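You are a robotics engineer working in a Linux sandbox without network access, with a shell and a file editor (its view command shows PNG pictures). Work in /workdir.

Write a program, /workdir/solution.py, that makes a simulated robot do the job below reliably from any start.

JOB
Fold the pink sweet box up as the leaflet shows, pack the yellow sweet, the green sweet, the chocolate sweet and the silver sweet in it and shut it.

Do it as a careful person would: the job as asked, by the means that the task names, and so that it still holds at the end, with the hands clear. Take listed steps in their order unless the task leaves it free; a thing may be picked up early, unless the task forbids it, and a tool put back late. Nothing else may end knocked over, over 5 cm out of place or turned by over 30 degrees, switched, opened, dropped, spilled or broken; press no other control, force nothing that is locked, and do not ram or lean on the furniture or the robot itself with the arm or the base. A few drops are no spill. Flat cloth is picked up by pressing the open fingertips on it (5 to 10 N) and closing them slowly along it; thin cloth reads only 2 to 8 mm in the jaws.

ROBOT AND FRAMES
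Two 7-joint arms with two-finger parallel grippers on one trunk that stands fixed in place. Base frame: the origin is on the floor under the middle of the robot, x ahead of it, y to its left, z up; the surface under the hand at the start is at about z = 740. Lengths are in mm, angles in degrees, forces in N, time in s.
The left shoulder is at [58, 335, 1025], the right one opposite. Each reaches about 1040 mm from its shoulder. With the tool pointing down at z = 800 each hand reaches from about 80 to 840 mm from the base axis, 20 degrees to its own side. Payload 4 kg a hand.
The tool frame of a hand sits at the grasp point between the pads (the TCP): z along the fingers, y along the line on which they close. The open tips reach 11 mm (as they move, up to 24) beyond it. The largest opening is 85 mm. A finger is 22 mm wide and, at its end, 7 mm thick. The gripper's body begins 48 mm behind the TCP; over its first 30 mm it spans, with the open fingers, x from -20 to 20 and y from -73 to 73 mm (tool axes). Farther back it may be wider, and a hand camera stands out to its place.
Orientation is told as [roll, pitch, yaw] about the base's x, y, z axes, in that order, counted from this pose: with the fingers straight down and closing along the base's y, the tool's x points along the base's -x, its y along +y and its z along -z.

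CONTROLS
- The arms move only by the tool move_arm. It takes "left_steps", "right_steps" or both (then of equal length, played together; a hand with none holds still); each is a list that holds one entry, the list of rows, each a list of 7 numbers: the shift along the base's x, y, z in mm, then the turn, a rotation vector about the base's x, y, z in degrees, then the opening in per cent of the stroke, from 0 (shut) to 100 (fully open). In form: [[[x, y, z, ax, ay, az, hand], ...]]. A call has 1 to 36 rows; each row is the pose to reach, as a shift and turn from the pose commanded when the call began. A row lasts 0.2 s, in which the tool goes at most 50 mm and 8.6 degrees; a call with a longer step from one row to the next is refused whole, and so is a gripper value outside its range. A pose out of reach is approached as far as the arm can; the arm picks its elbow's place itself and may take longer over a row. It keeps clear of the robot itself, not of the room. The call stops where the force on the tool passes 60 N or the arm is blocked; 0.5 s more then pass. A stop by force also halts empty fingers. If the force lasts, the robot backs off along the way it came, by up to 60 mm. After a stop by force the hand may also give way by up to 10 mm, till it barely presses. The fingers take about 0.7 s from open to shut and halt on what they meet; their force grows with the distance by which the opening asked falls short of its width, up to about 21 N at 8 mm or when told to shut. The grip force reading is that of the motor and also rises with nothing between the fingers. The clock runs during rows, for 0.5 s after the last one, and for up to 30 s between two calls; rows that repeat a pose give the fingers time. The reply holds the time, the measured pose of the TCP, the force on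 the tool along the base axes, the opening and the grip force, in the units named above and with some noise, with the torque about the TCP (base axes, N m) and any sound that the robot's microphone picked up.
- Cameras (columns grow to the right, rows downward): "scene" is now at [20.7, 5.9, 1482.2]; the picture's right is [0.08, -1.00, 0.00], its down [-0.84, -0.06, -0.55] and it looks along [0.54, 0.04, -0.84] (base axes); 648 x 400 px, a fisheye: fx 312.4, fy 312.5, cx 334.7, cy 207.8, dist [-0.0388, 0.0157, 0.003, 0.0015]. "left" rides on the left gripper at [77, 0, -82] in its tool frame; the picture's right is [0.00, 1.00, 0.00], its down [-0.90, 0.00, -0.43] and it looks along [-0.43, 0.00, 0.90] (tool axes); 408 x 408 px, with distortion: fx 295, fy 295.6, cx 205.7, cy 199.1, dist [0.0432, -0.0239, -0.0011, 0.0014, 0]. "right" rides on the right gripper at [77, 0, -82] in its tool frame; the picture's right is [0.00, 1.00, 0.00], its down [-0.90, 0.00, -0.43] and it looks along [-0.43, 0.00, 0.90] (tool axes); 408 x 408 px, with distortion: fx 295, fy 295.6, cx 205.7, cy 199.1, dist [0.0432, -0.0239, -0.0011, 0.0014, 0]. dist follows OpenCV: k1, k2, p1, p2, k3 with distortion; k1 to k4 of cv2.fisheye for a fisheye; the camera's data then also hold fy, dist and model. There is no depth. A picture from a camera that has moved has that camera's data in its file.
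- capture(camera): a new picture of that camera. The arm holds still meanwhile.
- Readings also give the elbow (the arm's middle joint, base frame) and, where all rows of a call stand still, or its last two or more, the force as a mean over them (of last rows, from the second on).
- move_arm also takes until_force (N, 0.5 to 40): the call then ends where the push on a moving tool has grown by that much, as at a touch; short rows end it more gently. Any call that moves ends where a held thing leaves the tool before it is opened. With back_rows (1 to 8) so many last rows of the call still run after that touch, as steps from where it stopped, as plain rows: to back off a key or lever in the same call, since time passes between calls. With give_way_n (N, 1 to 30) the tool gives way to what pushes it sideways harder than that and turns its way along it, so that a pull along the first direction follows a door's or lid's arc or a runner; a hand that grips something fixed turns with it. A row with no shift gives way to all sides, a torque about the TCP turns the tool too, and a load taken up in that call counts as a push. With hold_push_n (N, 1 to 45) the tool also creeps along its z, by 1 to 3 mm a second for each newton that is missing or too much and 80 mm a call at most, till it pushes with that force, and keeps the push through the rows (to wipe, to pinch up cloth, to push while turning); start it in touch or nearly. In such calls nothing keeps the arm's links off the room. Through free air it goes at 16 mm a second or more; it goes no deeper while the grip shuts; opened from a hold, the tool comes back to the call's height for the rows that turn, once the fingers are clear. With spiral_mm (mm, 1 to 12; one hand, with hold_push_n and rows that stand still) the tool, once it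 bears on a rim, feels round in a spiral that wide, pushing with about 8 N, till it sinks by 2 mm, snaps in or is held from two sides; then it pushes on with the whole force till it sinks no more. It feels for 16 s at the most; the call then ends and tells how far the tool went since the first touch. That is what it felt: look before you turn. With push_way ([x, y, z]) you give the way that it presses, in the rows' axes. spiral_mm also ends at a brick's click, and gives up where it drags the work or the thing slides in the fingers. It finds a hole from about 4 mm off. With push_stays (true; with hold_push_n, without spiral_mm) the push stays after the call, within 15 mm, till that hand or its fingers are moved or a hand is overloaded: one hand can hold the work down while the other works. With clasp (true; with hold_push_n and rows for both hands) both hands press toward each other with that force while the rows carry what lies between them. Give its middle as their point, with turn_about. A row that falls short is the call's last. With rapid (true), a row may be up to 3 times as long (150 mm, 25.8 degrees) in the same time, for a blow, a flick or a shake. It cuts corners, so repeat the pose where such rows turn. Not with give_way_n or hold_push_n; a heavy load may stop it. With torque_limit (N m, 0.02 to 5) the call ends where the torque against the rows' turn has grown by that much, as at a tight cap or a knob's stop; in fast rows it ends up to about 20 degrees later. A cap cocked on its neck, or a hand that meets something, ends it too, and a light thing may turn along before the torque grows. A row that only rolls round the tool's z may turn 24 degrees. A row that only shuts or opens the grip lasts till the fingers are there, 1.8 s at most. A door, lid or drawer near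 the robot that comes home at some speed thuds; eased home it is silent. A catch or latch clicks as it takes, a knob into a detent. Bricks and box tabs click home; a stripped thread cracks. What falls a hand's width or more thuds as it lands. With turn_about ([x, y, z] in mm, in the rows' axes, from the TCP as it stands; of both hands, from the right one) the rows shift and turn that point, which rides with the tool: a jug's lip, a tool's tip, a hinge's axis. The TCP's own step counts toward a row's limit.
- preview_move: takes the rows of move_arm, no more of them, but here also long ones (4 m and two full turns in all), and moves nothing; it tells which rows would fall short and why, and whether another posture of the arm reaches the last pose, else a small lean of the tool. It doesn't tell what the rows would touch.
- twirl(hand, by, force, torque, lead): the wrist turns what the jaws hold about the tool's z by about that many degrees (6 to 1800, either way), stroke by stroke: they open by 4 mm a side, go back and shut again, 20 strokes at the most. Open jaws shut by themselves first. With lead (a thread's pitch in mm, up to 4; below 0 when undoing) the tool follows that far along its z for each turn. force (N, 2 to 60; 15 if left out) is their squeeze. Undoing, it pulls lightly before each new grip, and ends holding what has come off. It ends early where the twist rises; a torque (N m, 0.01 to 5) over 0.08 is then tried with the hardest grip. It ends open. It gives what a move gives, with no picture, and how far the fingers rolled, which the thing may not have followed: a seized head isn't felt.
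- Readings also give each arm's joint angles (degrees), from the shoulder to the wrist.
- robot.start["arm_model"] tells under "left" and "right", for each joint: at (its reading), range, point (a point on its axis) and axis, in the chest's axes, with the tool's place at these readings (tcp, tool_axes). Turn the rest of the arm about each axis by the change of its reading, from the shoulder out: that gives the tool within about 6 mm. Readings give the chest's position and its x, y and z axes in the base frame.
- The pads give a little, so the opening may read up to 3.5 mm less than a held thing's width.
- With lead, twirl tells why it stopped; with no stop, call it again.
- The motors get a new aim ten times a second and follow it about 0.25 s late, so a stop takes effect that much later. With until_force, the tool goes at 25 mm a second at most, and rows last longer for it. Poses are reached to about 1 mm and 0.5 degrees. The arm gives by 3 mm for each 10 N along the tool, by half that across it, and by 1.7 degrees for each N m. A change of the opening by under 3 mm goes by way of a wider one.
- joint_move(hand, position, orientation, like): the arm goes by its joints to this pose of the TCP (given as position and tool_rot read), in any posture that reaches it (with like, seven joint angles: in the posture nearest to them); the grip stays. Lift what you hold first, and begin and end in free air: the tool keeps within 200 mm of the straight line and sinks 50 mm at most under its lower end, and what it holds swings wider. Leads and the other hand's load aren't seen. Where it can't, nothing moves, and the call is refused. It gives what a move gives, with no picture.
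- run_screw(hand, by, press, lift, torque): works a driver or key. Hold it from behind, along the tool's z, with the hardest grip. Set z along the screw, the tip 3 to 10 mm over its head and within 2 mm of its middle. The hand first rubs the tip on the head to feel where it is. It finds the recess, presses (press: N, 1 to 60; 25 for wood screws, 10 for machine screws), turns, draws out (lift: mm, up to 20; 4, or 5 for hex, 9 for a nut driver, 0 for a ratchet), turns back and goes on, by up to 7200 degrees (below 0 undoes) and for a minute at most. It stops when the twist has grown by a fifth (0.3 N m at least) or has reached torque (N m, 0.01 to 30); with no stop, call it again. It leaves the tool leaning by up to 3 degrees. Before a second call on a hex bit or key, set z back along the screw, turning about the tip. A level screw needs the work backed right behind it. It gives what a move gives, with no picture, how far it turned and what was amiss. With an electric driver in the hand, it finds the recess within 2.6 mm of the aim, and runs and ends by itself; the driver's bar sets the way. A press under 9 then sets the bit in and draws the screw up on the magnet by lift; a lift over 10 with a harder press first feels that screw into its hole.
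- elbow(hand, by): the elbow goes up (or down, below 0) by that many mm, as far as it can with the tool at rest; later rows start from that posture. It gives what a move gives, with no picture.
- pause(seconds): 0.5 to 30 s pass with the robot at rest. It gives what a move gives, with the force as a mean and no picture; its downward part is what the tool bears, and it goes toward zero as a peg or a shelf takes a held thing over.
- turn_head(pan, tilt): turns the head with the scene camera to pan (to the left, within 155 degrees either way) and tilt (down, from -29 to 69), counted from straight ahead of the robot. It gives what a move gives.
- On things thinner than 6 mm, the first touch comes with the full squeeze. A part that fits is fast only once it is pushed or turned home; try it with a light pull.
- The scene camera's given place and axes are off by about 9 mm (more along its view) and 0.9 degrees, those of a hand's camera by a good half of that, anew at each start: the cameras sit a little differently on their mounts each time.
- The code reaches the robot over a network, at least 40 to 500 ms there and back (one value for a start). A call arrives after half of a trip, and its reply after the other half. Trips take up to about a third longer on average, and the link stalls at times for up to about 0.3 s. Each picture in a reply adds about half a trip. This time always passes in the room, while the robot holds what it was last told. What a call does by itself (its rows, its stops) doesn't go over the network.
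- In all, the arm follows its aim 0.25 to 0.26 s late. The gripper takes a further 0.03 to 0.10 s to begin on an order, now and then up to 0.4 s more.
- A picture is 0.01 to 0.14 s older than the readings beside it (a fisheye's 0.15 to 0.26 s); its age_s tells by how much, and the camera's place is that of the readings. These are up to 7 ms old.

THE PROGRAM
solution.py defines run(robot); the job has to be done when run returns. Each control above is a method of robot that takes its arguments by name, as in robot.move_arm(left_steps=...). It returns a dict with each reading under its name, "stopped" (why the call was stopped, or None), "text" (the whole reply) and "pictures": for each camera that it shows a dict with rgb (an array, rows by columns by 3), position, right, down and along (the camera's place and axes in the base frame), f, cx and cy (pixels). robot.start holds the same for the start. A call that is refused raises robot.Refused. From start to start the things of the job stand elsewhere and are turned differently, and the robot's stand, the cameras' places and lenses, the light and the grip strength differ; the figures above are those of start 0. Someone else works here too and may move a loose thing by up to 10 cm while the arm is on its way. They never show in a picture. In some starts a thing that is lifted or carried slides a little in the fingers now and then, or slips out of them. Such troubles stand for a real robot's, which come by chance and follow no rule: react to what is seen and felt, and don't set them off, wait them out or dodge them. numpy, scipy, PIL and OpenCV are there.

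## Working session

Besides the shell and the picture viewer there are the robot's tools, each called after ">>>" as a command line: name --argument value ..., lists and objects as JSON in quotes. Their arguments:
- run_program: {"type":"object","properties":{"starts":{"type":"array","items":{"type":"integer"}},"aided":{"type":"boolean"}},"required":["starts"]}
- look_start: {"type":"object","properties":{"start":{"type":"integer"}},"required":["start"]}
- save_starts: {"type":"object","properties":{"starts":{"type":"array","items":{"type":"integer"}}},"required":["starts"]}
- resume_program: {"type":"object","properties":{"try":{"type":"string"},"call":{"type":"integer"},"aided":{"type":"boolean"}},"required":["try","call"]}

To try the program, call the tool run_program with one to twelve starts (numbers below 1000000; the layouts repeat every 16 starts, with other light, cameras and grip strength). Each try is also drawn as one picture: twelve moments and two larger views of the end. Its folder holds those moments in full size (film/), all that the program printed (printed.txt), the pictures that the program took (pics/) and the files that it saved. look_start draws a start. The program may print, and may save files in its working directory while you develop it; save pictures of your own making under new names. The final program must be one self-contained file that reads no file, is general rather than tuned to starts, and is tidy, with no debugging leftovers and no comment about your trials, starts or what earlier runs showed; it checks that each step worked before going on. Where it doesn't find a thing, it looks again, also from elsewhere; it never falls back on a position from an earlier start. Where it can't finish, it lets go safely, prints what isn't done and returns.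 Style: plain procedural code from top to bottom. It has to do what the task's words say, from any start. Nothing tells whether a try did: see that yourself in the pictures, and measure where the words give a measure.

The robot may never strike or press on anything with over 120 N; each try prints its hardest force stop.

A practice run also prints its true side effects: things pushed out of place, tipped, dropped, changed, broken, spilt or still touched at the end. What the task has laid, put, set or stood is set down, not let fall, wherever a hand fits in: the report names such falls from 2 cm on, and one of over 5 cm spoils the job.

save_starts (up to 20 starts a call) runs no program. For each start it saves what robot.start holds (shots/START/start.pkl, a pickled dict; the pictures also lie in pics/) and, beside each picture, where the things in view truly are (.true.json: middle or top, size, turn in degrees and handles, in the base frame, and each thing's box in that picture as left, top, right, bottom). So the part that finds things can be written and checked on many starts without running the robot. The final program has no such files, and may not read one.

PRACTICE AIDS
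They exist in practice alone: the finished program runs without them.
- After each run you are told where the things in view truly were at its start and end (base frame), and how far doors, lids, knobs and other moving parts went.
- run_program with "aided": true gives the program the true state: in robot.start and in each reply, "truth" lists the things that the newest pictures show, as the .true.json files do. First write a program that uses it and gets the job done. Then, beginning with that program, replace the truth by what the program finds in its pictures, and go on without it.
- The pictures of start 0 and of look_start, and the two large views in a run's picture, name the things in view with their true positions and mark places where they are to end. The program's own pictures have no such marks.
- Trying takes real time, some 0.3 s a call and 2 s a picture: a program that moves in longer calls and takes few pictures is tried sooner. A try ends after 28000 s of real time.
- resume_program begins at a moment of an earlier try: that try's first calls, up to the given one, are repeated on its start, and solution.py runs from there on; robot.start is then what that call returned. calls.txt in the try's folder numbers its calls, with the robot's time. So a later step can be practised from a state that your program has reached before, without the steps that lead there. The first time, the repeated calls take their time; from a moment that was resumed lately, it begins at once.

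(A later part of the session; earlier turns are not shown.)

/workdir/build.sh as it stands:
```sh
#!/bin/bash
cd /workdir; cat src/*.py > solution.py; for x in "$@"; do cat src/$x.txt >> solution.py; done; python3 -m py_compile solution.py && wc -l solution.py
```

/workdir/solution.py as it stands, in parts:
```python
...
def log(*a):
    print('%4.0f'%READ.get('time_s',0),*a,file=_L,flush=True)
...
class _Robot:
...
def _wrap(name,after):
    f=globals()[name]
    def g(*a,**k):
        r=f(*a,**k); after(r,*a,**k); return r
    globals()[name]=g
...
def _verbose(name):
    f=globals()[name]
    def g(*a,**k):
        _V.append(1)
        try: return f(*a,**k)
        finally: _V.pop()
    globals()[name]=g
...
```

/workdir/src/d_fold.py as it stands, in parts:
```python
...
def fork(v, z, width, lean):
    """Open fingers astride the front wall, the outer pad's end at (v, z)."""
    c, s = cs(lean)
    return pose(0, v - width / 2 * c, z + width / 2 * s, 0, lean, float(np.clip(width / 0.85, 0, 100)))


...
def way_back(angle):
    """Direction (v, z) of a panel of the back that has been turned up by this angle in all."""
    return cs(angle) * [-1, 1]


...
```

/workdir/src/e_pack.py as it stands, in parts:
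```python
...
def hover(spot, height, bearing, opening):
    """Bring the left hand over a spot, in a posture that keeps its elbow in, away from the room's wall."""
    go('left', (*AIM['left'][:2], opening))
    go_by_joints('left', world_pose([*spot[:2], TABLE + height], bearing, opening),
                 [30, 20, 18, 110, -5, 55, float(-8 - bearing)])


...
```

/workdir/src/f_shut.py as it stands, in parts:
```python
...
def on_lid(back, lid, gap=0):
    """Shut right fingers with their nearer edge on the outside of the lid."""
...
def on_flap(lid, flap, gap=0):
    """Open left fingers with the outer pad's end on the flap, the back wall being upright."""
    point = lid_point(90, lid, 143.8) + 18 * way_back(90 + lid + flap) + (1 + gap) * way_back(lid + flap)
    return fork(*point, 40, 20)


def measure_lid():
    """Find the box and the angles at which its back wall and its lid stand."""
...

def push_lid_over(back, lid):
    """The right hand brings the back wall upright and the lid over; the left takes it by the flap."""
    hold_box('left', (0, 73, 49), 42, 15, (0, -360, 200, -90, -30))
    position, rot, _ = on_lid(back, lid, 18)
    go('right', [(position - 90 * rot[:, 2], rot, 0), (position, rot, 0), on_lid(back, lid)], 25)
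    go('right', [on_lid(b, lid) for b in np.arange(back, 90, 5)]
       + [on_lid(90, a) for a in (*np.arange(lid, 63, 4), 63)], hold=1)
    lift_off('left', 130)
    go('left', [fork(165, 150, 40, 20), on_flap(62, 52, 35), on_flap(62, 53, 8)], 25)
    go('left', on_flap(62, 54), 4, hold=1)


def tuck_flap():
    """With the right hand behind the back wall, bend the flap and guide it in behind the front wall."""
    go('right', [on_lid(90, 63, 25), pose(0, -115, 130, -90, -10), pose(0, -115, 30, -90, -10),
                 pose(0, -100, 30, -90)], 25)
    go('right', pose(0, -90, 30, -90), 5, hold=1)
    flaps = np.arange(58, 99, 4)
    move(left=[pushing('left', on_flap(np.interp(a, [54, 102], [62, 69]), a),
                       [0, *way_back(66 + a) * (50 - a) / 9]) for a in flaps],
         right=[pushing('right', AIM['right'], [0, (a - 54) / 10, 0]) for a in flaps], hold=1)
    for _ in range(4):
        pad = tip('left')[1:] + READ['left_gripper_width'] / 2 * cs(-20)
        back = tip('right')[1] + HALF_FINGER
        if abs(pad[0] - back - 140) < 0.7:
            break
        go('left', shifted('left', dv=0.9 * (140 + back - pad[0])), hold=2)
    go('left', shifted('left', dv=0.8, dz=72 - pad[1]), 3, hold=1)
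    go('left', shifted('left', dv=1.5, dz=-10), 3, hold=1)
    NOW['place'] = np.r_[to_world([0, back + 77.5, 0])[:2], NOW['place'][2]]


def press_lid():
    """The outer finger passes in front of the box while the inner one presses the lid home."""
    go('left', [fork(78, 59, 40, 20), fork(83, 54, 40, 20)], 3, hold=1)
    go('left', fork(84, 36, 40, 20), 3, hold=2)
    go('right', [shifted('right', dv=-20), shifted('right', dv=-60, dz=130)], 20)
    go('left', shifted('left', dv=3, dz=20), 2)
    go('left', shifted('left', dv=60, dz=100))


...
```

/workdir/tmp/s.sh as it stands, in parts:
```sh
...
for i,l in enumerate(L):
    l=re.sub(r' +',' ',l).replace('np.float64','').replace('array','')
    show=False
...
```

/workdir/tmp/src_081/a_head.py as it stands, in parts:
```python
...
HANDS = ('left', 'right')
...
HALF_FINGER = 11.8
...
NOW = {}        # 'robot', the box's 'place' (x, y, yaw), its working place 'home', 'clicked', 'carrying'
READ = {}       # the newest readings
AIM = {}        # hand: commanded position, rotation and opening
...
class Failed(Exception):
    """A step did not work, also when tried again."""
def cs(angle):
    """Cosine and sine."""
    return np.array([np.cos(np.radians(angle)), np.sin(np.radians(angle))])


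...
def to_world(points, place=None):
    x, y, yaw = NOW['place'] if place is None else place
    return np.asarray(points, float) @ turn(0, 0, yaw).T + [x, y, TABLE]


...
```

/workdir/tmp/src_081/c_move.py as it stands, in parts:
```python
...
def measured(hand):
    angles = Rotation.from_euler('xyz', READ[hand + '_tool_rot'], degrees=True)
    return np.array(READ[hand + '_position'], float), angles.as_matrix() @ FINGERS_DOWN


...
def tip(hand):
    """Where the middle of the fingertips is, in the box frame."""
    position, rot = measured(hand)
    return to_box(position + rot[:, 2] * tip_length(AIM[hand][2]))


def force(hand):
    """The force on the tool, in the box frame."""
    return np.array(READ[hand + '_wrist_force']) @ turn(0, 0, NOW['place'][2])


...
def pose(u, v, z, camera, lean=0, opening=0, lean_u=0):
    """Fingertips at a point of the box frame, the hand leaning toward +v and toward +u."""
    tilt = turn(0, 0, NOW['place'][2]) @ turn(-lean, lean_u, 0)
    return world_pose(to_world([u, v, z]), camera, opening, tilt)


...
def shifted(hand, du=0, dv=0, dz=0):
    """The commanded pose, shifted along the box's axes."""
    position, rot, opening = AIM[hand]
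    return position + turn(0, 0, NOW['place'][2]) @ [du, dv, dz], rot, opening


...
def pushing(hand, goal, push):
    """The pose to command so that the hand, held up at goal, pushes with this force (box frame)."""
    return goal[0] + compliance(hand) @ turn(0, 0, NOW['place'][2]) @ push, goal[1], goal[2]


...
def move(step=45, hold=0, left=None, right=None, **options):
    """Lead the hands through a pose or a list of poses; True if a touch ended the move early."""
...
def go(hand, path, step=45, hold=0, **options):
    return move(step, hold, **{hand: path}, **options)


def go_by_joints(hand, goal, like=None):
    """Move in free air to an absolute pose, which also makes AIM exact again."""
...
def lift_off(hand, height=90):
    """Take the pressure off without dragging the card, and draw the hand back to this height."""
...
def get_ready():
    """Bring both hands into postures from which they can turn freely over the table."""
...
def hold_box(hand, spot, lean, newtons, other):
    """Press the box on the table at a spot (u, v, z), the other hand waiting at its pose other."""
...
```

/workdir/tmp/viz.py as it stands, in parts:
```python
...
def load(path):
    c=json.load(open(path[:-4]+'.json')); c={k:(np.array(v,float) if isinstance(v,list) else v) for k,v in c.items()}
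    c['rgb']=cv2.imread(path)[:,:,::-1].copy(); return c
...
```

```bash
cd /workdir; for d in runs/0{69,70,77,79,80,82,88,89}_start*; do [ -f $d/log.txt ] && echo "$(basename $d) $(grep -E '^ *[0-9]+ ==' $d/log.txt | sed -E "s/.*== ([a-z_]+) .*'el': ([0-9]+).*/\1:\2/" | cut -c1-24 | tr '\n' ' ') $(grep -o 'home \[[^]]*\]' $d/log.txt | head -1)"; done | grep -v "==" | cut -c1-260; sed -n '525,536p' runs/089_start31/calls.txt | cut -c1-250
```

```text
069_start0 slide_blank:374 fold_sides:315 fold_front:351 fold_back_ears:238 crease_lid:145 raise_back_wall:247 pack_sweets:261 shut_lid:305  home [ 490. -150.    0.]
069_start4 slide_blank:399 fold_sides:264 fold_front:283 fold_back_ears:182 crease_lid:104 raise_back_wall:192 pack_sweets:301 shut_lid:317  home [ 420. -165.    0.]
069_start5 slide_blank:345 fold_sides:280 fold_front:289 fold_back_ears:191 crease_lid:112 raise_back_wall:201 pack_sweets:305 shut_lid:315  home [ 420. -170.    0.]
069_start6 slide_blank:346 fold_sides:307 fold_front:324 fold_back_ears:215 crease_lid:131 raise_back_wall:225 pack_sweets:337 shut_lid:323  home [ 450. -145.    0.]
070_start10 slide_blank:346 fold_sides:318 fold_front:336 fold_back_ears:231 crease_lid:147 raise_back_wall:251 pack_sweets:327 shut_lid:318  home [ 455. -140.    0.]
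070_start11 slide_blank:342 fold_sides:256 fold_front:255 fold_back_ears:175 crease_lid:96 raise_back_wall:186 pack_sweets:328 shut_lid:273  home [ 365. -170.    0.]
070_start12 slide_blank:378 fold_sides:305 fold_front:335 fold_back_ears:226 crease_lid:144 raise_back_wall:248 pack_sweets:285 shut_lid:328  home [ 450. -145.    0.]
070_start13 slide_blank:345 fold_sides:302 fold_front:330 fold_back_ears:220 crease_lid:133 raise_back_wall:228 pack_sweets:286 shut_lid:309  home [ 450. -145.    0.]
070_start14 slide_blank:344 fold_sides:308 fold_front:331 fold_back_ears:220 crease_lid:131 raise_back_wall:237  home [ 450. -145.    0.]
070_start15 slide_blank:360 fold_sides:217 fold_front:230 fold_back_ears:135 crease_lid:62 raise_back_wall:145 pack_sweets:290 shut_lid:272  home [ 365. -195.    0.]
070_start8 slide_blank:347 fold_sides:261 fold_front:277 fold_back_ears:178 crease_lid:99 raise_back_wall:183 pack_sweets:308 shut_lid:350  home [ 400. -170.    0.]
070_start9 slide_blank:400 fold_sides:219  home [ 365. -210.    0.]
077_start12  
079_start0 slide_blank:374 fold_sides:308 fold_front:347 fold_back_ears:232 crease_lid:145 raise_back_wall:248 pack_sweets:286 shut_lid:306  home [ 490. -150.    0.]
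079_start12 slide_blank:378 fold_sides:310 fold_front:344 fold_back_ears:231 crease_lid:147 raise_back_wall:252 pack_sweets:286 shut_lid:324  home [ 455. -140.    0.]
079_start14 slide_blank:343 fold_sides:307 fold_front:330 fold_back_ears:222 crease_lid:134 raise_back_wall:225 pack_sweets:299 shut_lid:326  home [ 450. -145.    0.]
079_start8 slide_blank:346 fold_sides:258 fold_front:270 fold_back_ears:173 crease_lid:92 raise_back_wall:180 pack_sweets:310 shut_lid:368  home [ 400. -170.    0.]
079_start9 slide_blank:400 fold_sides:221 fold_front:220 fold_back_ears:143 crease_lid:64 raise_back_wall:148 pack_sweets:285 shut_lid:225  home [ 365. -210.    0.]
080_start12 slide_blank:378 fold_sides:305 fold_front:328  home [ 450. -145.    0.]
080_start7 slide_blank:344 fold_sides:237 fold_front:234  home [ 360. -195.    0.]
080_start8 slide_blank:345 fold_sides:258 fold_front:276  home [ 400. -170.    0.]
080_start9 slide_blank:400 fold_sides:219 fold_front:219  home [ 365. -210.    0.]
082_start22 slide_blank:341 fold_sides:315 fold_front:332 fold_back_ears:222 crease_lid:136 raise_back_wall:227 pack_sweets:341 shut_lid:321  home [ 455. -140.    0.]
082_start24 slide_blank:348 fold_sides:261 fold_front:270 fold_back_ears:176 crease_lid:95 raise_back_wall:183 pack_sweets:310 shut_lid:319  home [ 400. -170.    0.]
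082_start25 slide_blank:366 fold_sides:209 fold_front:213 fold_back_ears:133 crease_lid:56 raise_back_wall:142  home [ 360. -215.    0.]
082_start26 slide_blank:346 fold_sides:321 fold_front:336 fold_back_ears:228 crease_lid:136 raise_back_wall:231 pack_sweets:322 shut_lid:320  home [ 455. -140.    0.]
082_start27 slide_blank:343 fold_sides:292  home [ 370. -140.    0.]
082_start28 slide_blank:382 fold_sides:310 fold_front:332 fold_back_ears:223 crease_lid:134 raise_back_wall:228 pack_sweets:285 shut_lid:318  home [ 455. -140.    0.]
088_start25 slide_blank:366 fold_far_side:221 fold_near_side:142 fold_front:224 fold_back_ears:140 crease_lid:65 raise_back_wall:149 pack_sweets:286 shut_lid:342  home [ 365. -210.    0.]
088_start27 slide_blank:343 fold_far_side:265 fold_near_side:181 fold_front:269 fold_back_ears:178 crease_lid:100 raise_back_wall:186 pack_sweets:327 shut_lid:374  home [ 365. -160.    0.]
088_start29 slide_blank:463 fold_far_side:305 fold_near_side:211 fold_front:337 fold_back_ears:224 crease_lid:142 raise_back_wall:239 pack_sweets:285 shut_lid:307  home [ 450. -145.    0.]
088_start30 slide_blank:449 fold_far_side:303 fold_near_side:207 fold_front:327 fold_back_ears:224 crease_lid:130 raise_back_wall:225 pack_sweets:299 shut_lid:322  home [ 450. -145.    0.]
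089_start1 slide_blank:504 fold_far_side:356 fold_near_side:279 fold_front:387 fold_back_ears:263 crease_lid:170 raise_back_wall:264 pack_sweets:287  home [505. -90.   0.]
089_start31 slide_blank:359 fold_far_side:242 fold_near_side:144 fold_front:232 fold_back_ears:125 crease_lid:72 raise_back_wall:162 pack_sweets:283  home [ 365. -200.    0.]
525 990.8 s move_arm
526 991.0 s capture
527 991.4 s capture
528 991.8 s capture
529 995.8 s move_arm
530 998.5 s move_arm
531 1000.9 s move_arm
532 1003.6 s move_arm
533 1004.6 s joint_move
534 1006.8 s move_arm
535 1007.1 s capture
536 1007.5 s capture
```

View /workdir/runs/089_start31/film.png

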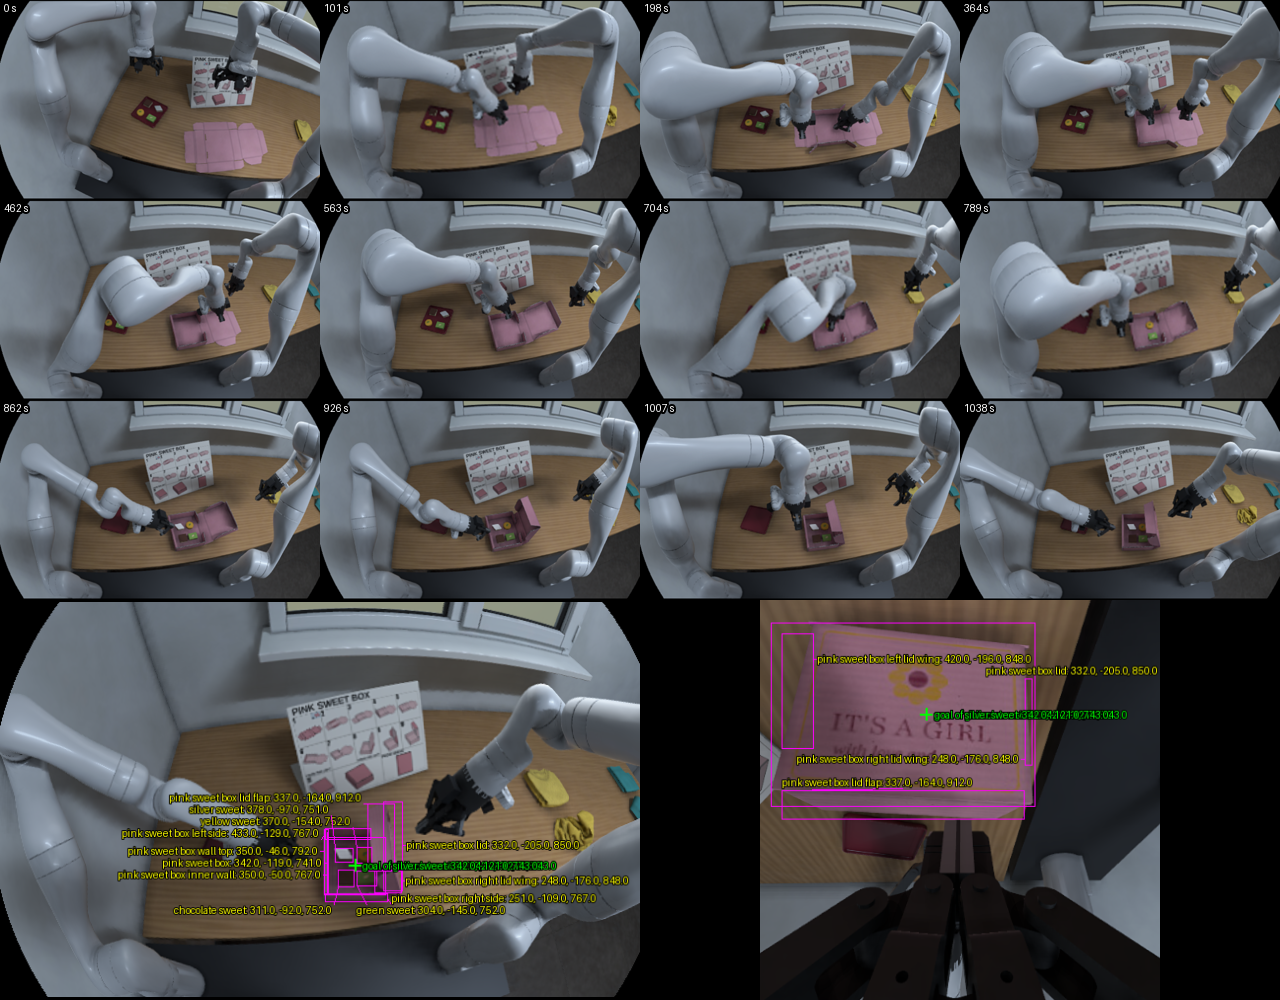

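```bash
cd /workdir; cat > src/x5.txt <<'E'

def _el(tag): log(tag,'elbow',READ['left_elbow'],'j',READ['left_joint angles'],'tip',tip('left'))
def run(robot):
    R=_Robot(robot); NOW['robot']=R; READ.update(robot.start)
    for hand in HANDS: AIM[hand]=(*measured(hand),100)
    get_ready()
    for place in ((365,-180,0),(365,-140,0),(450,-130,0)):
        NOW['place']=np.array(place,float); log('PLACE',place)
        for variant in (0,1,2):
            log(' variant',variant)
            try:
                hover(NOW['place'],150,90,100); _el('hover')
                move(left=pose(0,130,200,90,0,100),right=pose(0,-320,330,-90,-20,100)); _el('measure')
                lean=(42,42,30)[variant]
                if variant==1:
                    go('left',(*AIM['left'][:2],0))
                    go_by_joints('left',pose(0,73,120,90,lean),[30,20,18,110,-5,55,-98.]); _el('joint')
                go('left',pose(0,73,100,90,lean)); _el('above')
                go('left',pose(0,73,60,90,lean)); _el('hold')
                p,r,o=AIM['left']
                go('left',(p+r[:,2]/r[2,2]*(130-tip('left')[2]),r,o)); _el('lift')
                go_by_joints('left',AIM['left']); _el('lift j')
                go('left',fork(165,150,40,20)); _el('fork')
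                go('left',on_flap(62,54)); _el('flap')
                go('left',fork(84,60,40,20)); _el('press')
                go('left',shifted('left',dv=60,dz=100)); _el('away')
            except (Failed,robot.Refused) as e: log('FAILED',e,READ['left_elbow'])
E
./build.sh debug x5
```

```text
1333 solution.py
```

>>> run_program --starts '[31]' --aided true

```text
start 31: the program ran to its end; ended at 248 s after 109 calls; force stops 0; side effects: none; picture: runs/090_start31/film.png
truly, at the start (base frame, mm): pink sweet box middle [340.0, -208.0, 741.0], turned -168.0 degrees; yellow sweet middle [443.0, 250.0, 753.0], turned -108.0 degrees; pink sweet box inside top [341.0, -210.0, 743.0], turned -168.0 degrees; green sweet middle [419.0, 180.0, 753.0], turned -108.0 degrees; chocolate sweet middle [513.0, 227.0, 753.0], turned -108.0 degrees; silver sweet middle [490.0, 157.0, 752.0], turned -108.0 degrees; sweets tray middle [466.0, 203.0, 746.0], turned -108.0 degrees; pink sweet box left side middle [455.0, -183.0, 741.0], turned to 0.0 degrees (shut 90.0, open 0.0); pink sweet box left front ear middle [433.0, -83.0, 741.0], turned to -0.0 degrees (shut 90.0, open 0.0); pink sweet box front wall middle [319.0, -108.0, 741.0], turned to -0.0 degrees (shut 90.0, open 0.0); sweet box leaflet middle [692.0, -201.0, 873.0], turned -74.0 degrees; pink sweet box wall top middle [313.0, -80.0, 741.0], turned to -0.0 degrees (shut 90.0, open 0.0); pink sweet box left back ear middle [476.0, -283.0, 741.0], turned to 0.0 degrees (shut 90.0, open 0.0); pink sweet box inner wall middle [307.0, -52.0, 741.0], turned to -0.0 degrees (shut 90.0, open 0.0); pink sweet box back wall middle [362.0, -308.0, 741.0], turned to -0.0 degrees (shut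 90.0, open 0.0); pink sweet box right side middle [226.0, -233.0, 741.0], turned to 0.0 degrees (shut 90.0, open 0.0)
truly, at the end (base frame, mm): pink sweet box middle [340.0, -208.0, 741.0], turned -168.0 degrees; yellow sweet middle [443.0, 250.0, 753.0], turned -108.0 degrees; pink sweet box inside top [341.0, -210.0, 743.0], turned -168.0 degrees; green sweet middle [419.0, 180.0, 753.0], turned -108.0 degrees; chocolate sweet middle [513.0, 227.0, 753.0], turned -108.0 degrees; silver sweet middle [490.0, 157.0, 752.0], turned -108.0 degrees; pink sweet box left front ear middle [433.0, -83.0, 741.0], turned to -0.0 degrees (shut 90.0, open 0.0); pink sweet box inner wall middle [307.0, -52.0, 741.0], turned to -0.0 degrees (shut 90.0, open 0.0); pink sweet box wall top middle [313.0, -80.0, 741.0], turned to -0.0 degrees (shut 90.0, open 0.0); pink sweet box front wall middle [319.0, -108.0, 741.0], turned to -0.0 degrees (shut 90.0, open 0.0); pink sweet box left side middle [455.0, -183.0, 741.0], turned to 0.0 degrees (shut 90.0, open 0.0); sweets tray middle [466.0, 203.0, 746.0], turned -108.0 degrees; sweet box leaflet middle [692.0, -201.0, 873.0], turned -74.0 degrees; pink sweet box right front ear middle [204.0, -133.0, 741.0], turned to -0.0 degrees (shut 90.0, open 0.0); pink sweet box left back ear middle [476.0, -283.0, 741.0], turned to 0.0 degrees (shut 90.0, open 0.0); pink sweet box lid flap middle [402.0, -493.0, 741.0], turned to 0.0 degrees (shut 90.0, open 0.0)
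truly, parts that move: pink sweet box left side turns from 90 (shut) to 0 (open) degrees: 0 at the start, 0 to 0 on the way, 0 at the end; pink sweet box left front ear turns from 90 (shut) to 0 (open) degrees: -0 at the start, -0 to -0 on the way, -0 at the end; pink sweet box front wall turns from 90 (shut) to 0 (open) degrees: -0 at the start, -0 to -0 on the way, -0 at the end; pink sweet box wall top turns from 90 (shut) to 0 (open) degrees: -0 at the start, -0 to -0 on the way, -0 at the end; pink sweet box left back ear turns from 90 (shut) to 0 (open) degrees: 0 at the start, 0 to 0 on the way, 0 at the end; pink sweet box inner wall turns from 90 (shut) to 0 (open) degrees: -0 at the start, -0 to -0 on the way, -0 at the end; pink sweet box back wall turns from 90 (shut) to 0 (open) degrees: -0 at the start, -0 to -0 on the way, -0 at the end; pink sweet box right side turns from 90 (shut) to 0 (open) degrees: 0 at the start, 0 to 0 on the way, 0 at the end
```

```bash
cd /workdir; sed -E 's/ +/ /g; s/np.float64//g' runs/090_start31/log.txt | sed -E 's/ tip .*//' | cut -c1-130 | head -120
```

```text
 31 PLACE (365, -180, 0)
 31 variant 0
 36 hover elbow [157.2, 39.2, 1308.3] j [72.6, 47.1, 28.6, 65.8, -21.5, 72.0, -135.3]
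 38 measure elbow [140.3, 129.6, 1387.5] j [70.3, 30.6, 30.9, 87.0, -16.5, 66.9, -126.4]
 41 above elbow [275.6, 224.2, 1370.6] j [27.7, 35.1, -9.8, 120.3, -92.4, 27.9, -38.5]
 42 hold elbow [289.6, 181.3, 1348.7] j [34.5, 40.4, -0.2, 121.3, -103.1, 34.4, -27.2]
 43 lift elbow [233.5, 247.3, 1401.6] j [27.6, 27.3, 1.8, 125.3, -83.0, 38.0, -42.7]
 44 lift j elbow [236.4, 245.5, 1395.9] j [27.4, 27.6, 1.8, 125.2, -82.9, 38.1, -42.6]
 48 fork elbow [184.0, 227.0, 1413.8] j [41.4, 22.2, 2.8, 109.0, -26.7, 39.1, -19.5]
 50 flap elbow [207.3, 158.5, 1378.0] j [50.8, 32.6, 3.1, 98.6, -25.6, 36.3, -29.5]
 52 press elbow [236.9, 151.1, 1361.8] j [46.6, 36.9, -1.1, 104.0, -28.8, 27.2, -23.2]
 53 away elbow [183.2, 223.4, 1412.6] j [43.2, 22.6, 1.9, 106.1, -24.5, 40.4, -24.4]
 53 variant 1
 61 hover elbow [160.0, 36.6, 1307.7] j [72.5, 47.1, 28.6, 65.8, -21.5, 72.1, -135.4]
 63 measure elbow [137.9, 129.8, 1385.8] j [70.5, 30.5, 30.9, 86.9, -16.5, 67.0, -126.7]
 69 joint elbow [329.3, 317.8, 1346.8] j [4.0, 40.9, -44.7, 118.3, -56.7, 7.5, -69.5]
 70 above elbow [358.7, 328.4, 1319.6] j [2.1, 46.0, -48.6, 118.9, -56.6, 2.1, -66.6]
 70 hold elbow [409.3, 343.9, 1258.8] j [-0.9, 56.7, -54.6, 119.9, -52.8, -8.1, -63.7]
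 72 lift elbow [312.8, 372.4, 1357.4] j [-8.1, 38.4, -48.4, 124.1, -54.7, 10.4, -65.3]
 73 lift j elbow [310.2, 370.8, 1359.4] j [-7.6, 37.4, -47.3, 123.8, -54.4, 12.0, -66.0]
 76 fork elbow [232.3, 287.0, 1406.5] j [16.5, 25.5, -31.2, 108.5, -2.5, 35.1, -41.4]
 78 flap elbow [263.5, 200.5, 1370.9] j [33.0, 35.1, -23.9, 98.4, 2.0, 32.9, -52.5]
 80 press elbow [285.4, 197.2, 1353.6] j [31.7, 39.1, -23.1, 103.8, 2.7, 24.1, -50.4]
 82 away elbow [231.6, 274.5, 1403.6] j [19.3, 26.1, -31.0, 105.5, -0.9, 36.7, -45.3]
 82 variant 2
 88 hover elbow [158.2, 34.6, 1309.8] j [72.4, 47.1, 28.5, 65.8, -21.8, 72.1, -134.9]
 90 measure elbow [140.4, 125.4, 1386.9] j [70.2, 30.4, 30.8, 87.2, -16.8, 66.8, -126.1]
 92 above elbow [243.2, 200.7, 1384.4] j [36.9, 32.2, -6.1, 111.6, -51.5, 24.2, -86.2]
 93 hold elbow [282.2, 197.7, 1359.4] j [32.1, 38.1, -13.0, 113.0, -57.7, 17.0, -77.3]
 94 lift elbow [213.5, 231.0, 1403.8] j [34.0, 25.8, -4.1, 114.6, -48.9, 29.3, -86.4]
 95 lift j elbow [218.8, 235.1, 1402.3] j [33.5, 26.0, -4.3, 114.9, -49.1, 29.3, -85.8]
 98 fork elbow [205.0, 254.2, 1414.4] j [28.9, 22.9, -14.2, 108.4, -15.5, 37.0, -29.9]
 100 flap elbow [237.4, 182.1, 1380.2] j [41.5, 33.3, -10.6, 98.1, -12.3, 34.4, -40.6]
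 102 press elbow [264.3, 170.2, 1358.1] j [38.8, 37.9, -12.5, 103.4, -13.3, 25.1, -36.6]
 104 away elbow [205.0, 244.4, 1408.6] j [31.8, 23.9, -13.7, 104.9, -14.0, 38.8, -33.9]
 104 PLACE (365, -140, 0)
 104 variant 0
 111 hover elbow [173.0, 75.3, 1336.7] j [67.4, 41.7, 19.7, 74.4, -14.2, 66.3, -136.3]
 113 measure elbow [148.7, 171.9, 1402.3] j [62.8, 25.6, 21.7, 93.3, -10.6, 63.1, -128.0]
 115 above elbow [348.0, 355.5, 1330.0] j [-3.5, 44.4, -47.8, 122.7, -72.6, 5.2, -46.8]
 117 hold elbow [415.8, 399.7, 1241.2] j [-9.9, 60.2, -60.8, 123.5, -66.7, -11.8, -44.4]
 118 lift elbow [288.3, 383.5, 1373.5] j [-11.7, 34.3, -42.4, 126.5, -60.4, 18.7, -55.4]
 119 lift j elbow [284.5, 384.8, 1376.4] j [-11.4, 34.1, -42.4, 126.5, -60.4, 18.8, -55.7]
 122 fork elbow [218.0, 307.3, 1413.0] j [11.0, 22.9, -31.1, 112.7, -6.7, 34.8, -33.4]
 124 flap elbow [259.2, 229.9, 1382.5] j [28.6, 32.3, -23.9, 103.3, -1.7, 31.7, -46.2]
 126 press elbow [286.2, 222.1, 1366.7] j [27.3, 36.7, -23.3, 108.7, -1.0, 22.6, -43.7]
 128 away elbow [216.8, 298.1, 1413.0] j [14.7, 22.6, -29.9, 109.8, -6.3, 37.0, -36.8]
 128 variant 1
 135 hover elbow [173.8, 73.1, 1338.5] j [67.0, 41.6, 19.0, 74.3, -13.7, 66.5, -136.9]
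 136 measure elbow [155.6, 171.5, 1406.0] j [62.1, 25.8, 20.9, 93.4, -10.3, 62.7, -128.3]
 142 joint elbow [320.4, 343.8, 1356.1] j [-1.3, 38.8, -43.6, 122.1, -64.9, 11.1, -57.3]
 144 above elbow [353.6, 362.6, 1325.7] j [-4.7, 45.1, -49.6, 122.9, -66.9, 3.9, -51.9]
 145 hold elbow [410.1, 394.4, 1249.6] j [-9.0, 58.5, -58.3, 123.7, -60.4, -9.4, -50.9]
 146 lift elbow [283.1, 386.7, 1375.2] j [-12.5, 34.0, -43.5, 127.1, -60.2, 18.1, -55.5]
 147 lift j elbow [285.9, 384.1, 1378.4] j [-11.7, 34.1, -42.8, 126.5, -59.6, 18.6, -56.3]
 150 fork elbow [219.8, 307.8, 1413.4] j [10.6, 23.1, -31.6, 112.2, -6.3, 35.4, -33.8]
 152 flap elbow [261.8, 229.9, 1381.2] j [28.8, 32.5, -24.2, 103.2, -1.1, 31.9, -46.9]
 153 press elbow [288.7, 217.5, 1362.0] j [27.2, 37.2, -23.6, 108.5, -0.5, 22.5, -44.1]
 154 away elbow [219.7, 298.6, 1411.3] j [12.5, 23.4, -32.3, 109.2, -4.4, 37.4, -37.9]
 154 variant 2
 162 hover elbow [175.2, 72.5, 1339.5] j [67.0, 41.5, 19.1, 74.4, -13.8, 66.4, -136.7]
 163 measure elbow [150.3, 172.0, 1403.1] j [62.5, 25.4, 21.0, 93.6, -10.3, 62.8, -128.5]
 165 above elbow [258.1, 247.8, 1384.4] j [24.4, 31.0, -17.3, 115.9, -44.0, 20.8, -88.1]
 166 hold elbow [301.3, 247.4, 1360.2] j [20.0, 37.5, -23.6, 117.7, -48.3, 12.8, -80.7]
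 167 lift elbow [228.4, 277.4, 1405.4] j [19.4, 25.1, -16.4, 118.6, -43.3, 26.5, -85.9]
 168 lift j elbow [231.6, 273.3, 1408.2] j [19.4, 25.3, -16.5, 118.6, -43.4, 26.4, -85.8]
 171 fork elbow [212.3, 297.5, 1418.1] j [14.1, 22.2, -26.9, 112.5, -10.1, 35.4, -30.3]
 173 flap elbow [255.5, 221.8, 1380.0] j [30.8, 32.2, -20.6, 103.6, -5.3, 31.2, -42.9]
 175 press elbow [279.3, 215.1, 1365.7] j [29.1, 36.5, -20.8, 109.0, -5.2, 22.1, -40.0]
 176 away elbow [210.5, 286.5, 1413.0] j [17.2, 22.5, -25.9, 109.1, -9.1, 37.6, -33.7]
 176 PLACE (450, -130, 0)
 176 variant 0
 184 hover elbow [220.1, 60.1, 1306.9] j [60.2, 47.8, 23.5, 62.8, -18.1, 72.9, -128.5]
 185 measure elbow [191.2, 145.7, 1378.4] j [56.2, 32.3, 27.0, 82.7, -15.4, 68.6, -117.3]
 187 above elbow [326.5, 298.9, 1349.2] j [8.2, 40.3, -21.2, 109.8, -62.1, 28.2, -57.6]
 188 hold elbow [363.7, 307.5, 1312.6] j [6.0, 46.9, -24.8, 110.1, -67.0, 22.9, -48.8]
 190 lift elbow [298.2, 330.8, 1374.6] j [1.3, 34.2, -18.2, 112.4, -57.0, 36.7, -58.0]
 191 lift j elbow [297.8, 330.5, 1372.2] j [1.2, 34.4, -18.4, 112.8, -57.3, 36.4, -57.4]
 194 fork elbow [255.1, 287.7, 1396.1] j [13.9, 28.5, -19.2, 100.3, -12.3, 43.1, -21.5]
 196 flap elbow [289.9, 220.3, 1360.7] j [27.1, 37.0, -15.9, 93.0, -9.8, 38.7, -31.6]
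 197 press elbow [312.2, 218.7, 1346.5] j [24.9, 41.0, -16.8, 97.4, -10.2, 31.1, -28.1]
 199 away elbow [252.0, 278.0, 1394.9] j [16.7, 28.8, -18.7, 97.9, -11.6, 44.3, -24.6]
 199 variant 1
 207 hover elbow [218.6, 60.4, 1305.9] j [60.7, 47.7, 24.3, 63.2, -18.7, 72.7, -128.1]
 208 measure elbow [194.0, 145.1, 1377.9] j [55.7, 32.9, 25.9, 82.2, -15.0, 68.3, -117.8]
 214 joint elbow [325.8, 323.2, 1352.9] j [3.7, 39.4, -27.9, 108.9, -52.0, 26.5, -67.4]
 215 above elbow [343.0, 323.9, 1335.6] j [2.8, 42.6, -29.6, 109.5, -53.6, 23.5, -63.8]
 216 hold elbow [376.9, 337.8, 1300.6] j [-0.2, 49.8, -34.6, 110.7, -57.1, 16.0, -55.9]
 217 lift elbow [304.8, 359.3, 1366.4] j [-5.6, 36.2, -28.4, 113.1, -51.1, 31.2, -62.4]
 218 lift j elbow [304.8, 359.3, 1366.4] j [-5.6, 36.3, -28.1, 112.7, -50.7, 31.7, -62.6]
 221 fork elbow [268.5, 304.4, 1389.8] j [8.3, 29.9, -27.2, 100.2, -5.8, 42.3, -27.0]
 223 flap elbow [299.3, 227.9, 1358.6] j [23.4, 38.5, -22.2, 92.0, -2.7, 38.8, -37.6]
 224 press elbow [324.6, 234.3, 1334.7] j [21.4, 42.4, -22.2, 96.8, -2.5, 30.9, -34.7]
 225 away elbow [260.8, 294.4, 1392.4] j [11.9, 29.7, -26.0, 97.6, -5.8, 44.0, -29.8]
 225 variant 2
 232 hover elbow [219.2, 59.8, 1302.7] j [60.9, 47.8, 24.3, 63.2, -18.3, 72.6, -128.3]
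 234 measure elbow [194.0, 142.6, 1376.8] j [56.0, 32.5, 26.0, 82.0, -14.6, 68.6, -118.2]
 236 above elbow [284.0, 232.2, 1369.9] j [24.9, 35.6, -5.7, 103.7, -44.0, 33.6, -83.3]
 236 hold elbow [312.1, 227.0, 1346.2] j [22.9, 40.6, -9.3, 105.2, -47.8, 27.6, -77.3]
 238 lift elbow [262.3, 257.4, 1384.9] j [21.6, 30.7, -4.6, 105.7, -42.5, 38.1, -82.4]
 239 lift j elbow [262.2, 257.6, 1387.2] j [21.2, 30.9, -4.7, 105.8, -42.7, 38.1, -81.8]
 242 fork elbow [252.6, 283.1, 1396.2] j [15.1, 28.3, -17.4, 100.3, -13.1, 43.2, -20.7]
 244 flap elbow [284.9, 215.0, 1363.2] j [28.1, 36.9, -14.4, 92.3, -10.7, 39.7, -31.1]
 246 press elbow [310.4, 216.6, 1344.1] j [25.9, 41.1, -15.3, 97.0, -11.3, 31.5, -27.4]
 248 away elbow [251.6, 272.5, 1395.2] j [17.8, 28.7, -17.0, 97.8, -12.4, 44.6, -23.8]
```

```bash
cd /workdir; python3 - <<'E'
import pickle,glob,collections
rows=collections.defaultdict(list)
for f in glob.glob('shots/*/start.pkl'):
    n=int(f.split('/')[1]); s=pickle.load(open(f,'rb'))
    rows[n%16].append((n,int(s['left_elbow'][1]),int(s['left_position'][1])))
for k in sorted(rows): print(k,sorted(rows[k]))
E
ls tmp | head -80
```

```text
0 [(0, 374, 289), (32, 391, 260), (48, 210, 335), (64, 410, 300), (80, 356, 246), (96, 376, 230)]
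1 [(1, 504, 333), (33, 354, 254), (49, 221, 377), (65, 447, 248), (81, 251, 345), (97, 217, 366)]
2 [(2, 437, 316), (34, 231, 375), (50, 264, 367), (66, 357, 273), (82, 394, 252), (98, 448, 291)]
3 [(3, 335, 167), (35, 343, 199), (51, 356, 255), (67, 370, 179), (83, 378, 212), (99, 414, 290)]
4 [(4, 399, 260), (36, 353, 242), (52, 370, 237), (68, 212, 337), (84, 394, 235), (100, 389, 275)]
5 [(5, 228, 382), (37, 370, 304), (53, 238, 384), (69, 203, 353), (85, 351, 260), (101, 210, 319)]
6 [(6, 246, 422), (38, 283, 436), (54, 261, 471), (70, 260, 377), (86, 326, 440), (102, 210, 397)]
7 [(7, 199, 330), (39, 374, 236), (55, 437, 279), (71, 352, 255), (87, 254, 340), (103, 357, 263)]
8 [(8, 280, 445), (24, 348, 553), (40, 283, 416), (56, 288, 417), (72, 313, 506), (88, 283, 391)]
9 [(9, 400, 238), (25, 345, 133), (41, 317, 126), (57, 354, 201), (73, 311, 123), (89, 339, 152)]
10 [(10, 330, 507), (26, 281, 454), (42, 318, 489), (58, 309, 476), (74, 290, 485), (90, 340, 464)]
11 [(11, 293, 361), (27, 260, 338), (43, 412, 277), (59, 413, 335), (75, 250, 312), (91, 244, 335)]
12 [(12, 378, 220), (28, 382, 222), (44, 364, 203), (60, 251, 369), (76, 390, 253), (92, 402, 271)]
13 [(13, 274, 367), (29, 461, 292), (45, 453, 273), (61, 383, 301), (77, 244, 434), (93, 200, 396)]
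14 [(14, 199, 334), (30, 449, 286), (46, 368, 296), (62, 233, 353), (78, 247, 391), (94, 276, 411)]
15 [(15, 360, 197), (31, 360, 204), (47, 348, 266), (63, 349, 259), (79, 364, 213), (95, 386, 259)]
a.png
cls.py
col.py
expo.npy
expo.py
l.sh
m.py
m0.png
m1.png
mont.py
off.py
packed.py
s.sh
sc.py
solution_081.py
src_080
src_081
t1.py
t10.py
t2.py
t3.py
t4.py
t5.py
t6.py
t7.py
t8.py
t9.py
v.sh
viz.py
z.py
```

```bash
cd /workdir; for d in runs/0{64,69,70,79,82,88}_start*; do [ -f $d/log.txt ] && awk -v d=$(basename $d) '/== pack_sweets/{p=1} p&&/press True/{print d,$0} p&&/! call/{print d,$0}' $d/log.txt | cut -c1-130; done | sed -E 's/ +/ /g' | head -70; sed -n '466,496p' runs/089_start1/calls.txt | tr '\n' ';'; ls runs/089_start1/film
```

```text
064_start1 555 press True l tip [ 0. 76.7 49.7] F [ 1. 4.3 14.8]
064_start2 574 press True l tip [ 0.2 74.8 53.2] F [ 0.5 3.5 15.4]
064_start3 569 press True l tip [ 0.8 74.7 54.9] F [ 0.5 2.7 14.3]
069_start0 582 press True l tip [ 1.4 75.6 51.6] F [-0.6 4.1 15.5]
069_start0 613 ! call 346 move_arm ['stopped in row 6 (left hand): the held thing left the tool; the commanded pose is now the
069_start0 621 ! call 350 move_arm ['stopped in row 3 (left hand): the held thing left the tool; the commanded pose is now the
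069_start4 554 press True l tip [ 0.4 76. 53.5] F [-0.6 2.9 15.3]
069_start4 595 ! call 335 move_arm ['stopped in row 4 (left hand): the held thing left the tool; the commanded pose is now the
069_start5 579 press True l tip [ 0.6 75.3 54.1] F [ 0.3 3.6 15.1]
069_start5 620 ! call 330 move_arm ['stopped in row 3 (left hand): the held thing left the tool; the commanded pose is now the
069_start6 556 press True l tip [ 0.5 75.9 53.1] F [-0.3 5.8 15.7]
070_start10 627 press True l tip [-0.3 76.1 51.4] F [-0.1 3.7 13.5]
070_start10 669 ! call 361 move_arm ['stopped in row 3 (left hand): the held thing left the tool; the commanded pose is now th
070_start11 668 press True l tip [ 0. 75.7 53.5] F [-0.4 4.7 15.4]
070_start12 764 press True l tip [ 0.3 76.3 52.3] F [-0.7 4.7 16.1]
070_start13 589 press True l tip [ 2.2 74.8 52.9] F [-0.2 4.5 15.9]
070_start15 657 press True l tip [ 0.3 76.8 52.7] F [ 0.2 3.5 16.4]
070_start8 546 press True l tip [ 0.5 75.5 53.5] F [-0.7 5. 15.3]
079_start0 563 press True l tip [-0.6 74.6 52.9] F [-0.7 3.5 14.2]
079_start0 604 ! call 337 move_arm ['stopped in row 3 (left hand): the held thing left the tool; the commanded pose is now the
079_start12 696 press True l tip [-0.4 75.4 52.3] F [-1. 4.4 17.2]
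079_start14 546 press True l tip [ 0.3 76. 51.8] F [ 0.7 3.3 15.2]
079_start8 581 press True l tip [ 0. 75.4 53.3] F [ 0.1 3.5 15.3]
079_start9 649 press True l tip [-0.6 75.8 53.2] F [ 0.3 4.7 13.4]
082_start22 591 press True l tip [ 0.8 74.4 54.3] F [ 0.9 3.4 15.6]
082_start24 701 press True l tip [ 0.3 75.6 53.2] F [-0.7 3. 15. ]
082_start24 746 ! call 346 move_arm ['stopped in row 3 (left hand): the held thing left the tool; the commanded pose is now th
082_start26 608 press True l tip [ 0.7 75.9 51.6] F [ 0.1 4.6 15.2]
082_start28 604 press True l tip [ 0.1 75.6 51.2] F [-0.2 4.2 13.9]
088_start25 620 press True l tip [-0.1 72.5 59.3] F [-1. 0.3 14.6]
088_start27 668 press True l tip [ 0.9 74.7 54.9] F [ 0.6 3.4 15.4]
088_start27 711 ! call 350 move_arm ['stopped in row 3 (left hand): the held thing left the tool; the commanded pose is now th
088_start29 600 press True l tip [-0.5 76.2 50.9] F [-0.2 3.8 14.6]
088_start29 639 ! call 365 move_arm ['stopped in row 4 (left hand): the held thing left the tool; the commanded pose is now th
088_start30 664 press True l tip [ 0.2 75.3 52.2] F [ 0. 4.6 16.5]
088_start30 708 ! call 344 move_arm ['stopped in row 4 (left hand): the held thing left the tool; the commanded pose is now th
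466 842.8 s capture;467 846.7 s move_arm;468 851.1 s move_arm;469 852.8 s move_arm;470 854.3 s move_arm;471 855.2 s joint_move;472 859.5 s move_arm;473 861.0 s move_arm;474 864.1 s move_arm;475 865.6 s move_arm;476 868.8 s move_arm;477 870.1 s move_arm;478 871.4 s move_arm;479 872.8 s move_arm;480 874.9 s move_arm;481 877.1 s move_arm;482 879.1 s move_arm;483 880.2 s move_arm;484 883.3 s move_arm;485 886.6 s move_arm;486 889.5 s move_arm;487 891.3 s move_arm;488 895.2 s move_arm;489 895.4 s capture;490 895.7 s capture;491 896.1 s capture;492 904.0 s move_arm;493 906.8 s move_arm;494 909.1 s move_arm;495 910.0 s joint_move;496 911.0 s joint_move;00_0s.png
01_100s.png
02_168s.png
03_284s.png
04_387s.png
05_445s.png
06_543s.png
07_679s.png
08_759s.png
09_825s.png
10_887s.png
11_929s.png
```

```bash
cd /workdir; python3 - <<'E'
import cv2,glob,numpy as np
a=cv2.imread('runs/089_start1/film/10_887s.png'); print(a.shape)
fs=sorted(glob.glob('runs/089_start1/pics/*.png')); print(fs[-22:])
h,w=a.shape[:2]
A=cv2.resize(a[int(h*.3):int(h*.8),int(w*.3):int(w*.75)],None,fx=3,fy=3,interpolation=cv2.INTER_CUBIC)
cv2.imwrite('tmp/a.png',A)
E
```

```text
(400, 640, 3)
['runs/089_start1/pics/467_left.png', 'runs/089_start1/pics/468_right.png', 'runs/089_start1/pics/470_scene.png', 'runs/089_start1/pics/471_left.png', 'runs/089_start1/pics/475_scene.png', 'runs/089_start1/pics/476_left.png', 'runs/089_start1/pics/477_right.png', 'runs/089_start1/pics/489_scene.png', 'runs/089_start1/pics/490_left.png', 'runs/089_start1/pics/491_right.png', 'runs/089_start1/pics/493_scene.png', 'runs/089_start1/pics/494_left.png', 'runs/089_start1/pics/498_scene.png', 'runs/089_start1/pics/499_left.png', 'runs/089_start1/pics/500_right.png', 'runs/089_start1/pics/524_scene.png', 'runs/089_start1/pics/525_left.png',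 'runs/089_start1/pics/526_right.png', 'runs/089_start1/pics/533_scene.png', 'runs/089_start1/pics/534_left.png', 'runs/089_start1/pics/535_right.png', 'runs/089_start1/pics/541_scene.png']
```

View /workdir/tmp/a.png

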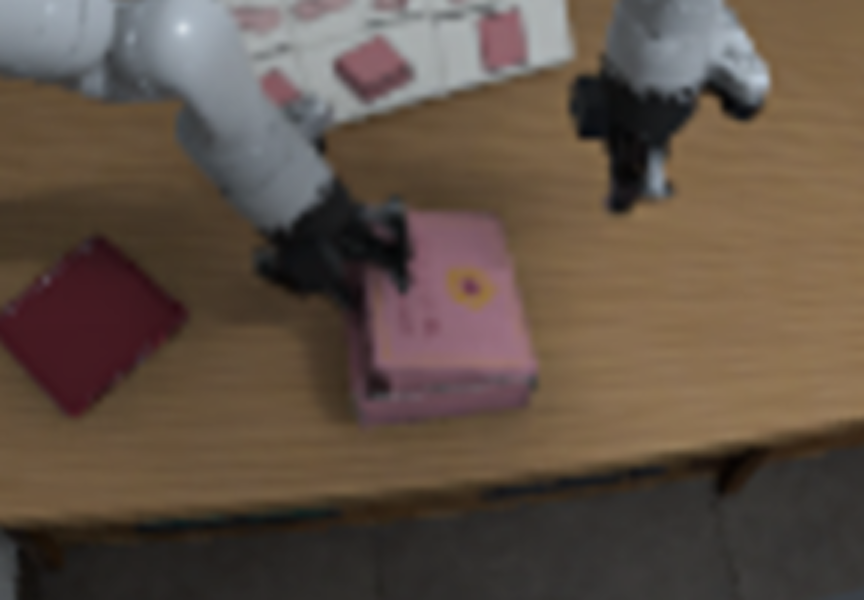

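```bash
cd /workdir; cp -r src tmp/src_089; python3 - <<'E'
p='src/f_shut.py'; s=open(p).read()
a=s.index('def push_lid_over'); 
new='''def push_lid_over(back, lid):
    """The right hand brings the back wall upright and the lid over, while the left holds the box."""
    hold_box('left', (0, 73, 49), 36, 15, (0, -360, 200, -90, -30))
    position, rot, _ = on_lid(back, lid, 18)
    go('right', [(position - 90 * rot[:, 2], rot, 0), (position, rot, 0), on_lid(back, lid)], 25)
    swing = [on_lid(b, lid) for b in np.arange(back, 90, 5)] + [on_lid(90, a) for a in range(lid, 58, 4)]
    if go('right', swing + [on_lid(90, 58)], hold=1, until_force=25):
        raise Failed('the lid caught on something')
    lift_off('left', 130)
    go('right', on_lid(90, 63), 4, hold=1)


def bend_flap():
    """The left hand takes the lid by its flap and bends it in, with the right hand behind the back wall."""
    go('left', [fork(165, 150, 40, 20), on_flap(62, 52, 35), on_flap(62, 53, 8)], 25)
    go('left', on_flap(62, 54), 4, hold=1)
    go('right', [on_lid(90, 63, 25), pose(0, -115, 130, -90, -10), pose(0, -115, 30, -90, -10),
                 pose(0, -100, 30, -90)], 25)
    go('right', pose(0, -90, 30, -90), 5, hold=1)
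    flaps = np.arange(58, 99, 4)
    move(left=[pushing('left', on_flap(np.interp(a, [54, 102], [62, 69]), a),
                       [0, *way_back(66 + a) * (50 - a) / 9]) for a in flaps],
         right=[pushing('right', AIM['right'], [0, (a - 54) / 10, 0]) for a in flaps], hold=1)


def tuck_flap():
    """Guide the bent flap in behind the front wall; where it lands on the wall, bend it in farther."""
    for gap in GAPS:
        for _ in range(4):
            pad = tip('left')[1:] + READ['left_gripper_width'] / 2 * cs(-20)
            back = tip('right')[1] + HALF_FINGER
            if abs(pad[0] - back - gap) < 0.7:
                break
            go('left', shifted('left', dv=0.9 * (gap + back - pad[0])), 4, hold=2)
        bent = shifted('left')
        go('left', shifted('left', dv=0.8, dz=72 - pad[1]), 3, hold=1)
        go('left', shifted('left', dv=1.5, dz=-10), 3, hold=1)
        NOW['place'] = np.r_[to_world([0, back + 77.5, 0])[:2], NOW['place'][2]]
        go('left', [fork(78, 59, 40, 20), fork(83, 54, 40, 20)], 3, hold=2)
        if force('left')[2] < 11:
            return
        go('left', [fork(78, 66, 40, 20), fork(70, 84, 40, 20), bent], 4, hold=1)
    raise Failed('the flap did not go in')


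def press_lid():
    """The outer finger passes in front of the box while the inner one presses the lid home."""
    go('left', fork(84, 36, 40, 20), 3, hold=2)
    go('right', [shifted('right', dv=-20), shifted('right', dv=-60, dz=130)], 20)
    go('left', shifted('left', dv=3, dz=20), 2)
    go('left', shifted('left', dv=60, dz=100))


def seat_lid():
    """Press a lid that is all but shut down to its stop."""
    go('left', [pose(0, 130, 200, 90), pose(0, 50, 85, 90)])
    go('left', pose(0, 50, 45, 90), 3, hold=2, until_force=12)
    go('left', pose(0, 50, 100, 90), 5)


def shut_lid():
    """Shut the lid, again if need be, till the pictures show it shut with the hands clear."""
    wanted = 94
    for tries_left in range(4, -1, -1):
        back, lid, wrong = measure_lid()
        if back > 80 and lid >= wanted and wrong < 0.15:
            return
        if not tries_left:
            raise Failed('the lid did not stay shut')
        if back > 80 and lid > 80:
            seat_lid()
            wanted = 86
            continue
        if back < 80:
            push_lid_over(back, lid)
        bend_flap()
        tuck_flap()
        press_lid()


'''
open(p,'w').write(s[:a]+new)
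E
cat > src/x5.txt <<'E'

GAPS=[140,137,134]; _MODE=[0]
def pack_sweets(): pass
def _pick(r):
    _MODE[0]={333:'again',167:'wide',260:'wide2',382:'normal',422:'again',330:'normal',445:'again2',238:'wide'}.get(int(NOW['robot'].start['left_position'][1]),'normal')
    if _MODE[0]=='wide': GAPS[:]=[146,140,137]
    if _MODE[0]=='wide2': GAPS[:]=[144,140,137]
    log('MODE',_MODE[0])
_wrap('survey',_pick)
for _n in ('push_lid_over','bend_flap','tuck_flap','press_lid','seat_lid'): _verbose(_n)
def _once(mode):
    def f(r,*a):
        if _MODE[0]==mode: _MODE[0]='done'; raise Failed('injected')
    return f
_wrap('push_lid_over',_once('again')); _wrap('bend_flap',_once('again2'))
E
./build.sh debug x5
```

```text
1335 solution.py
```

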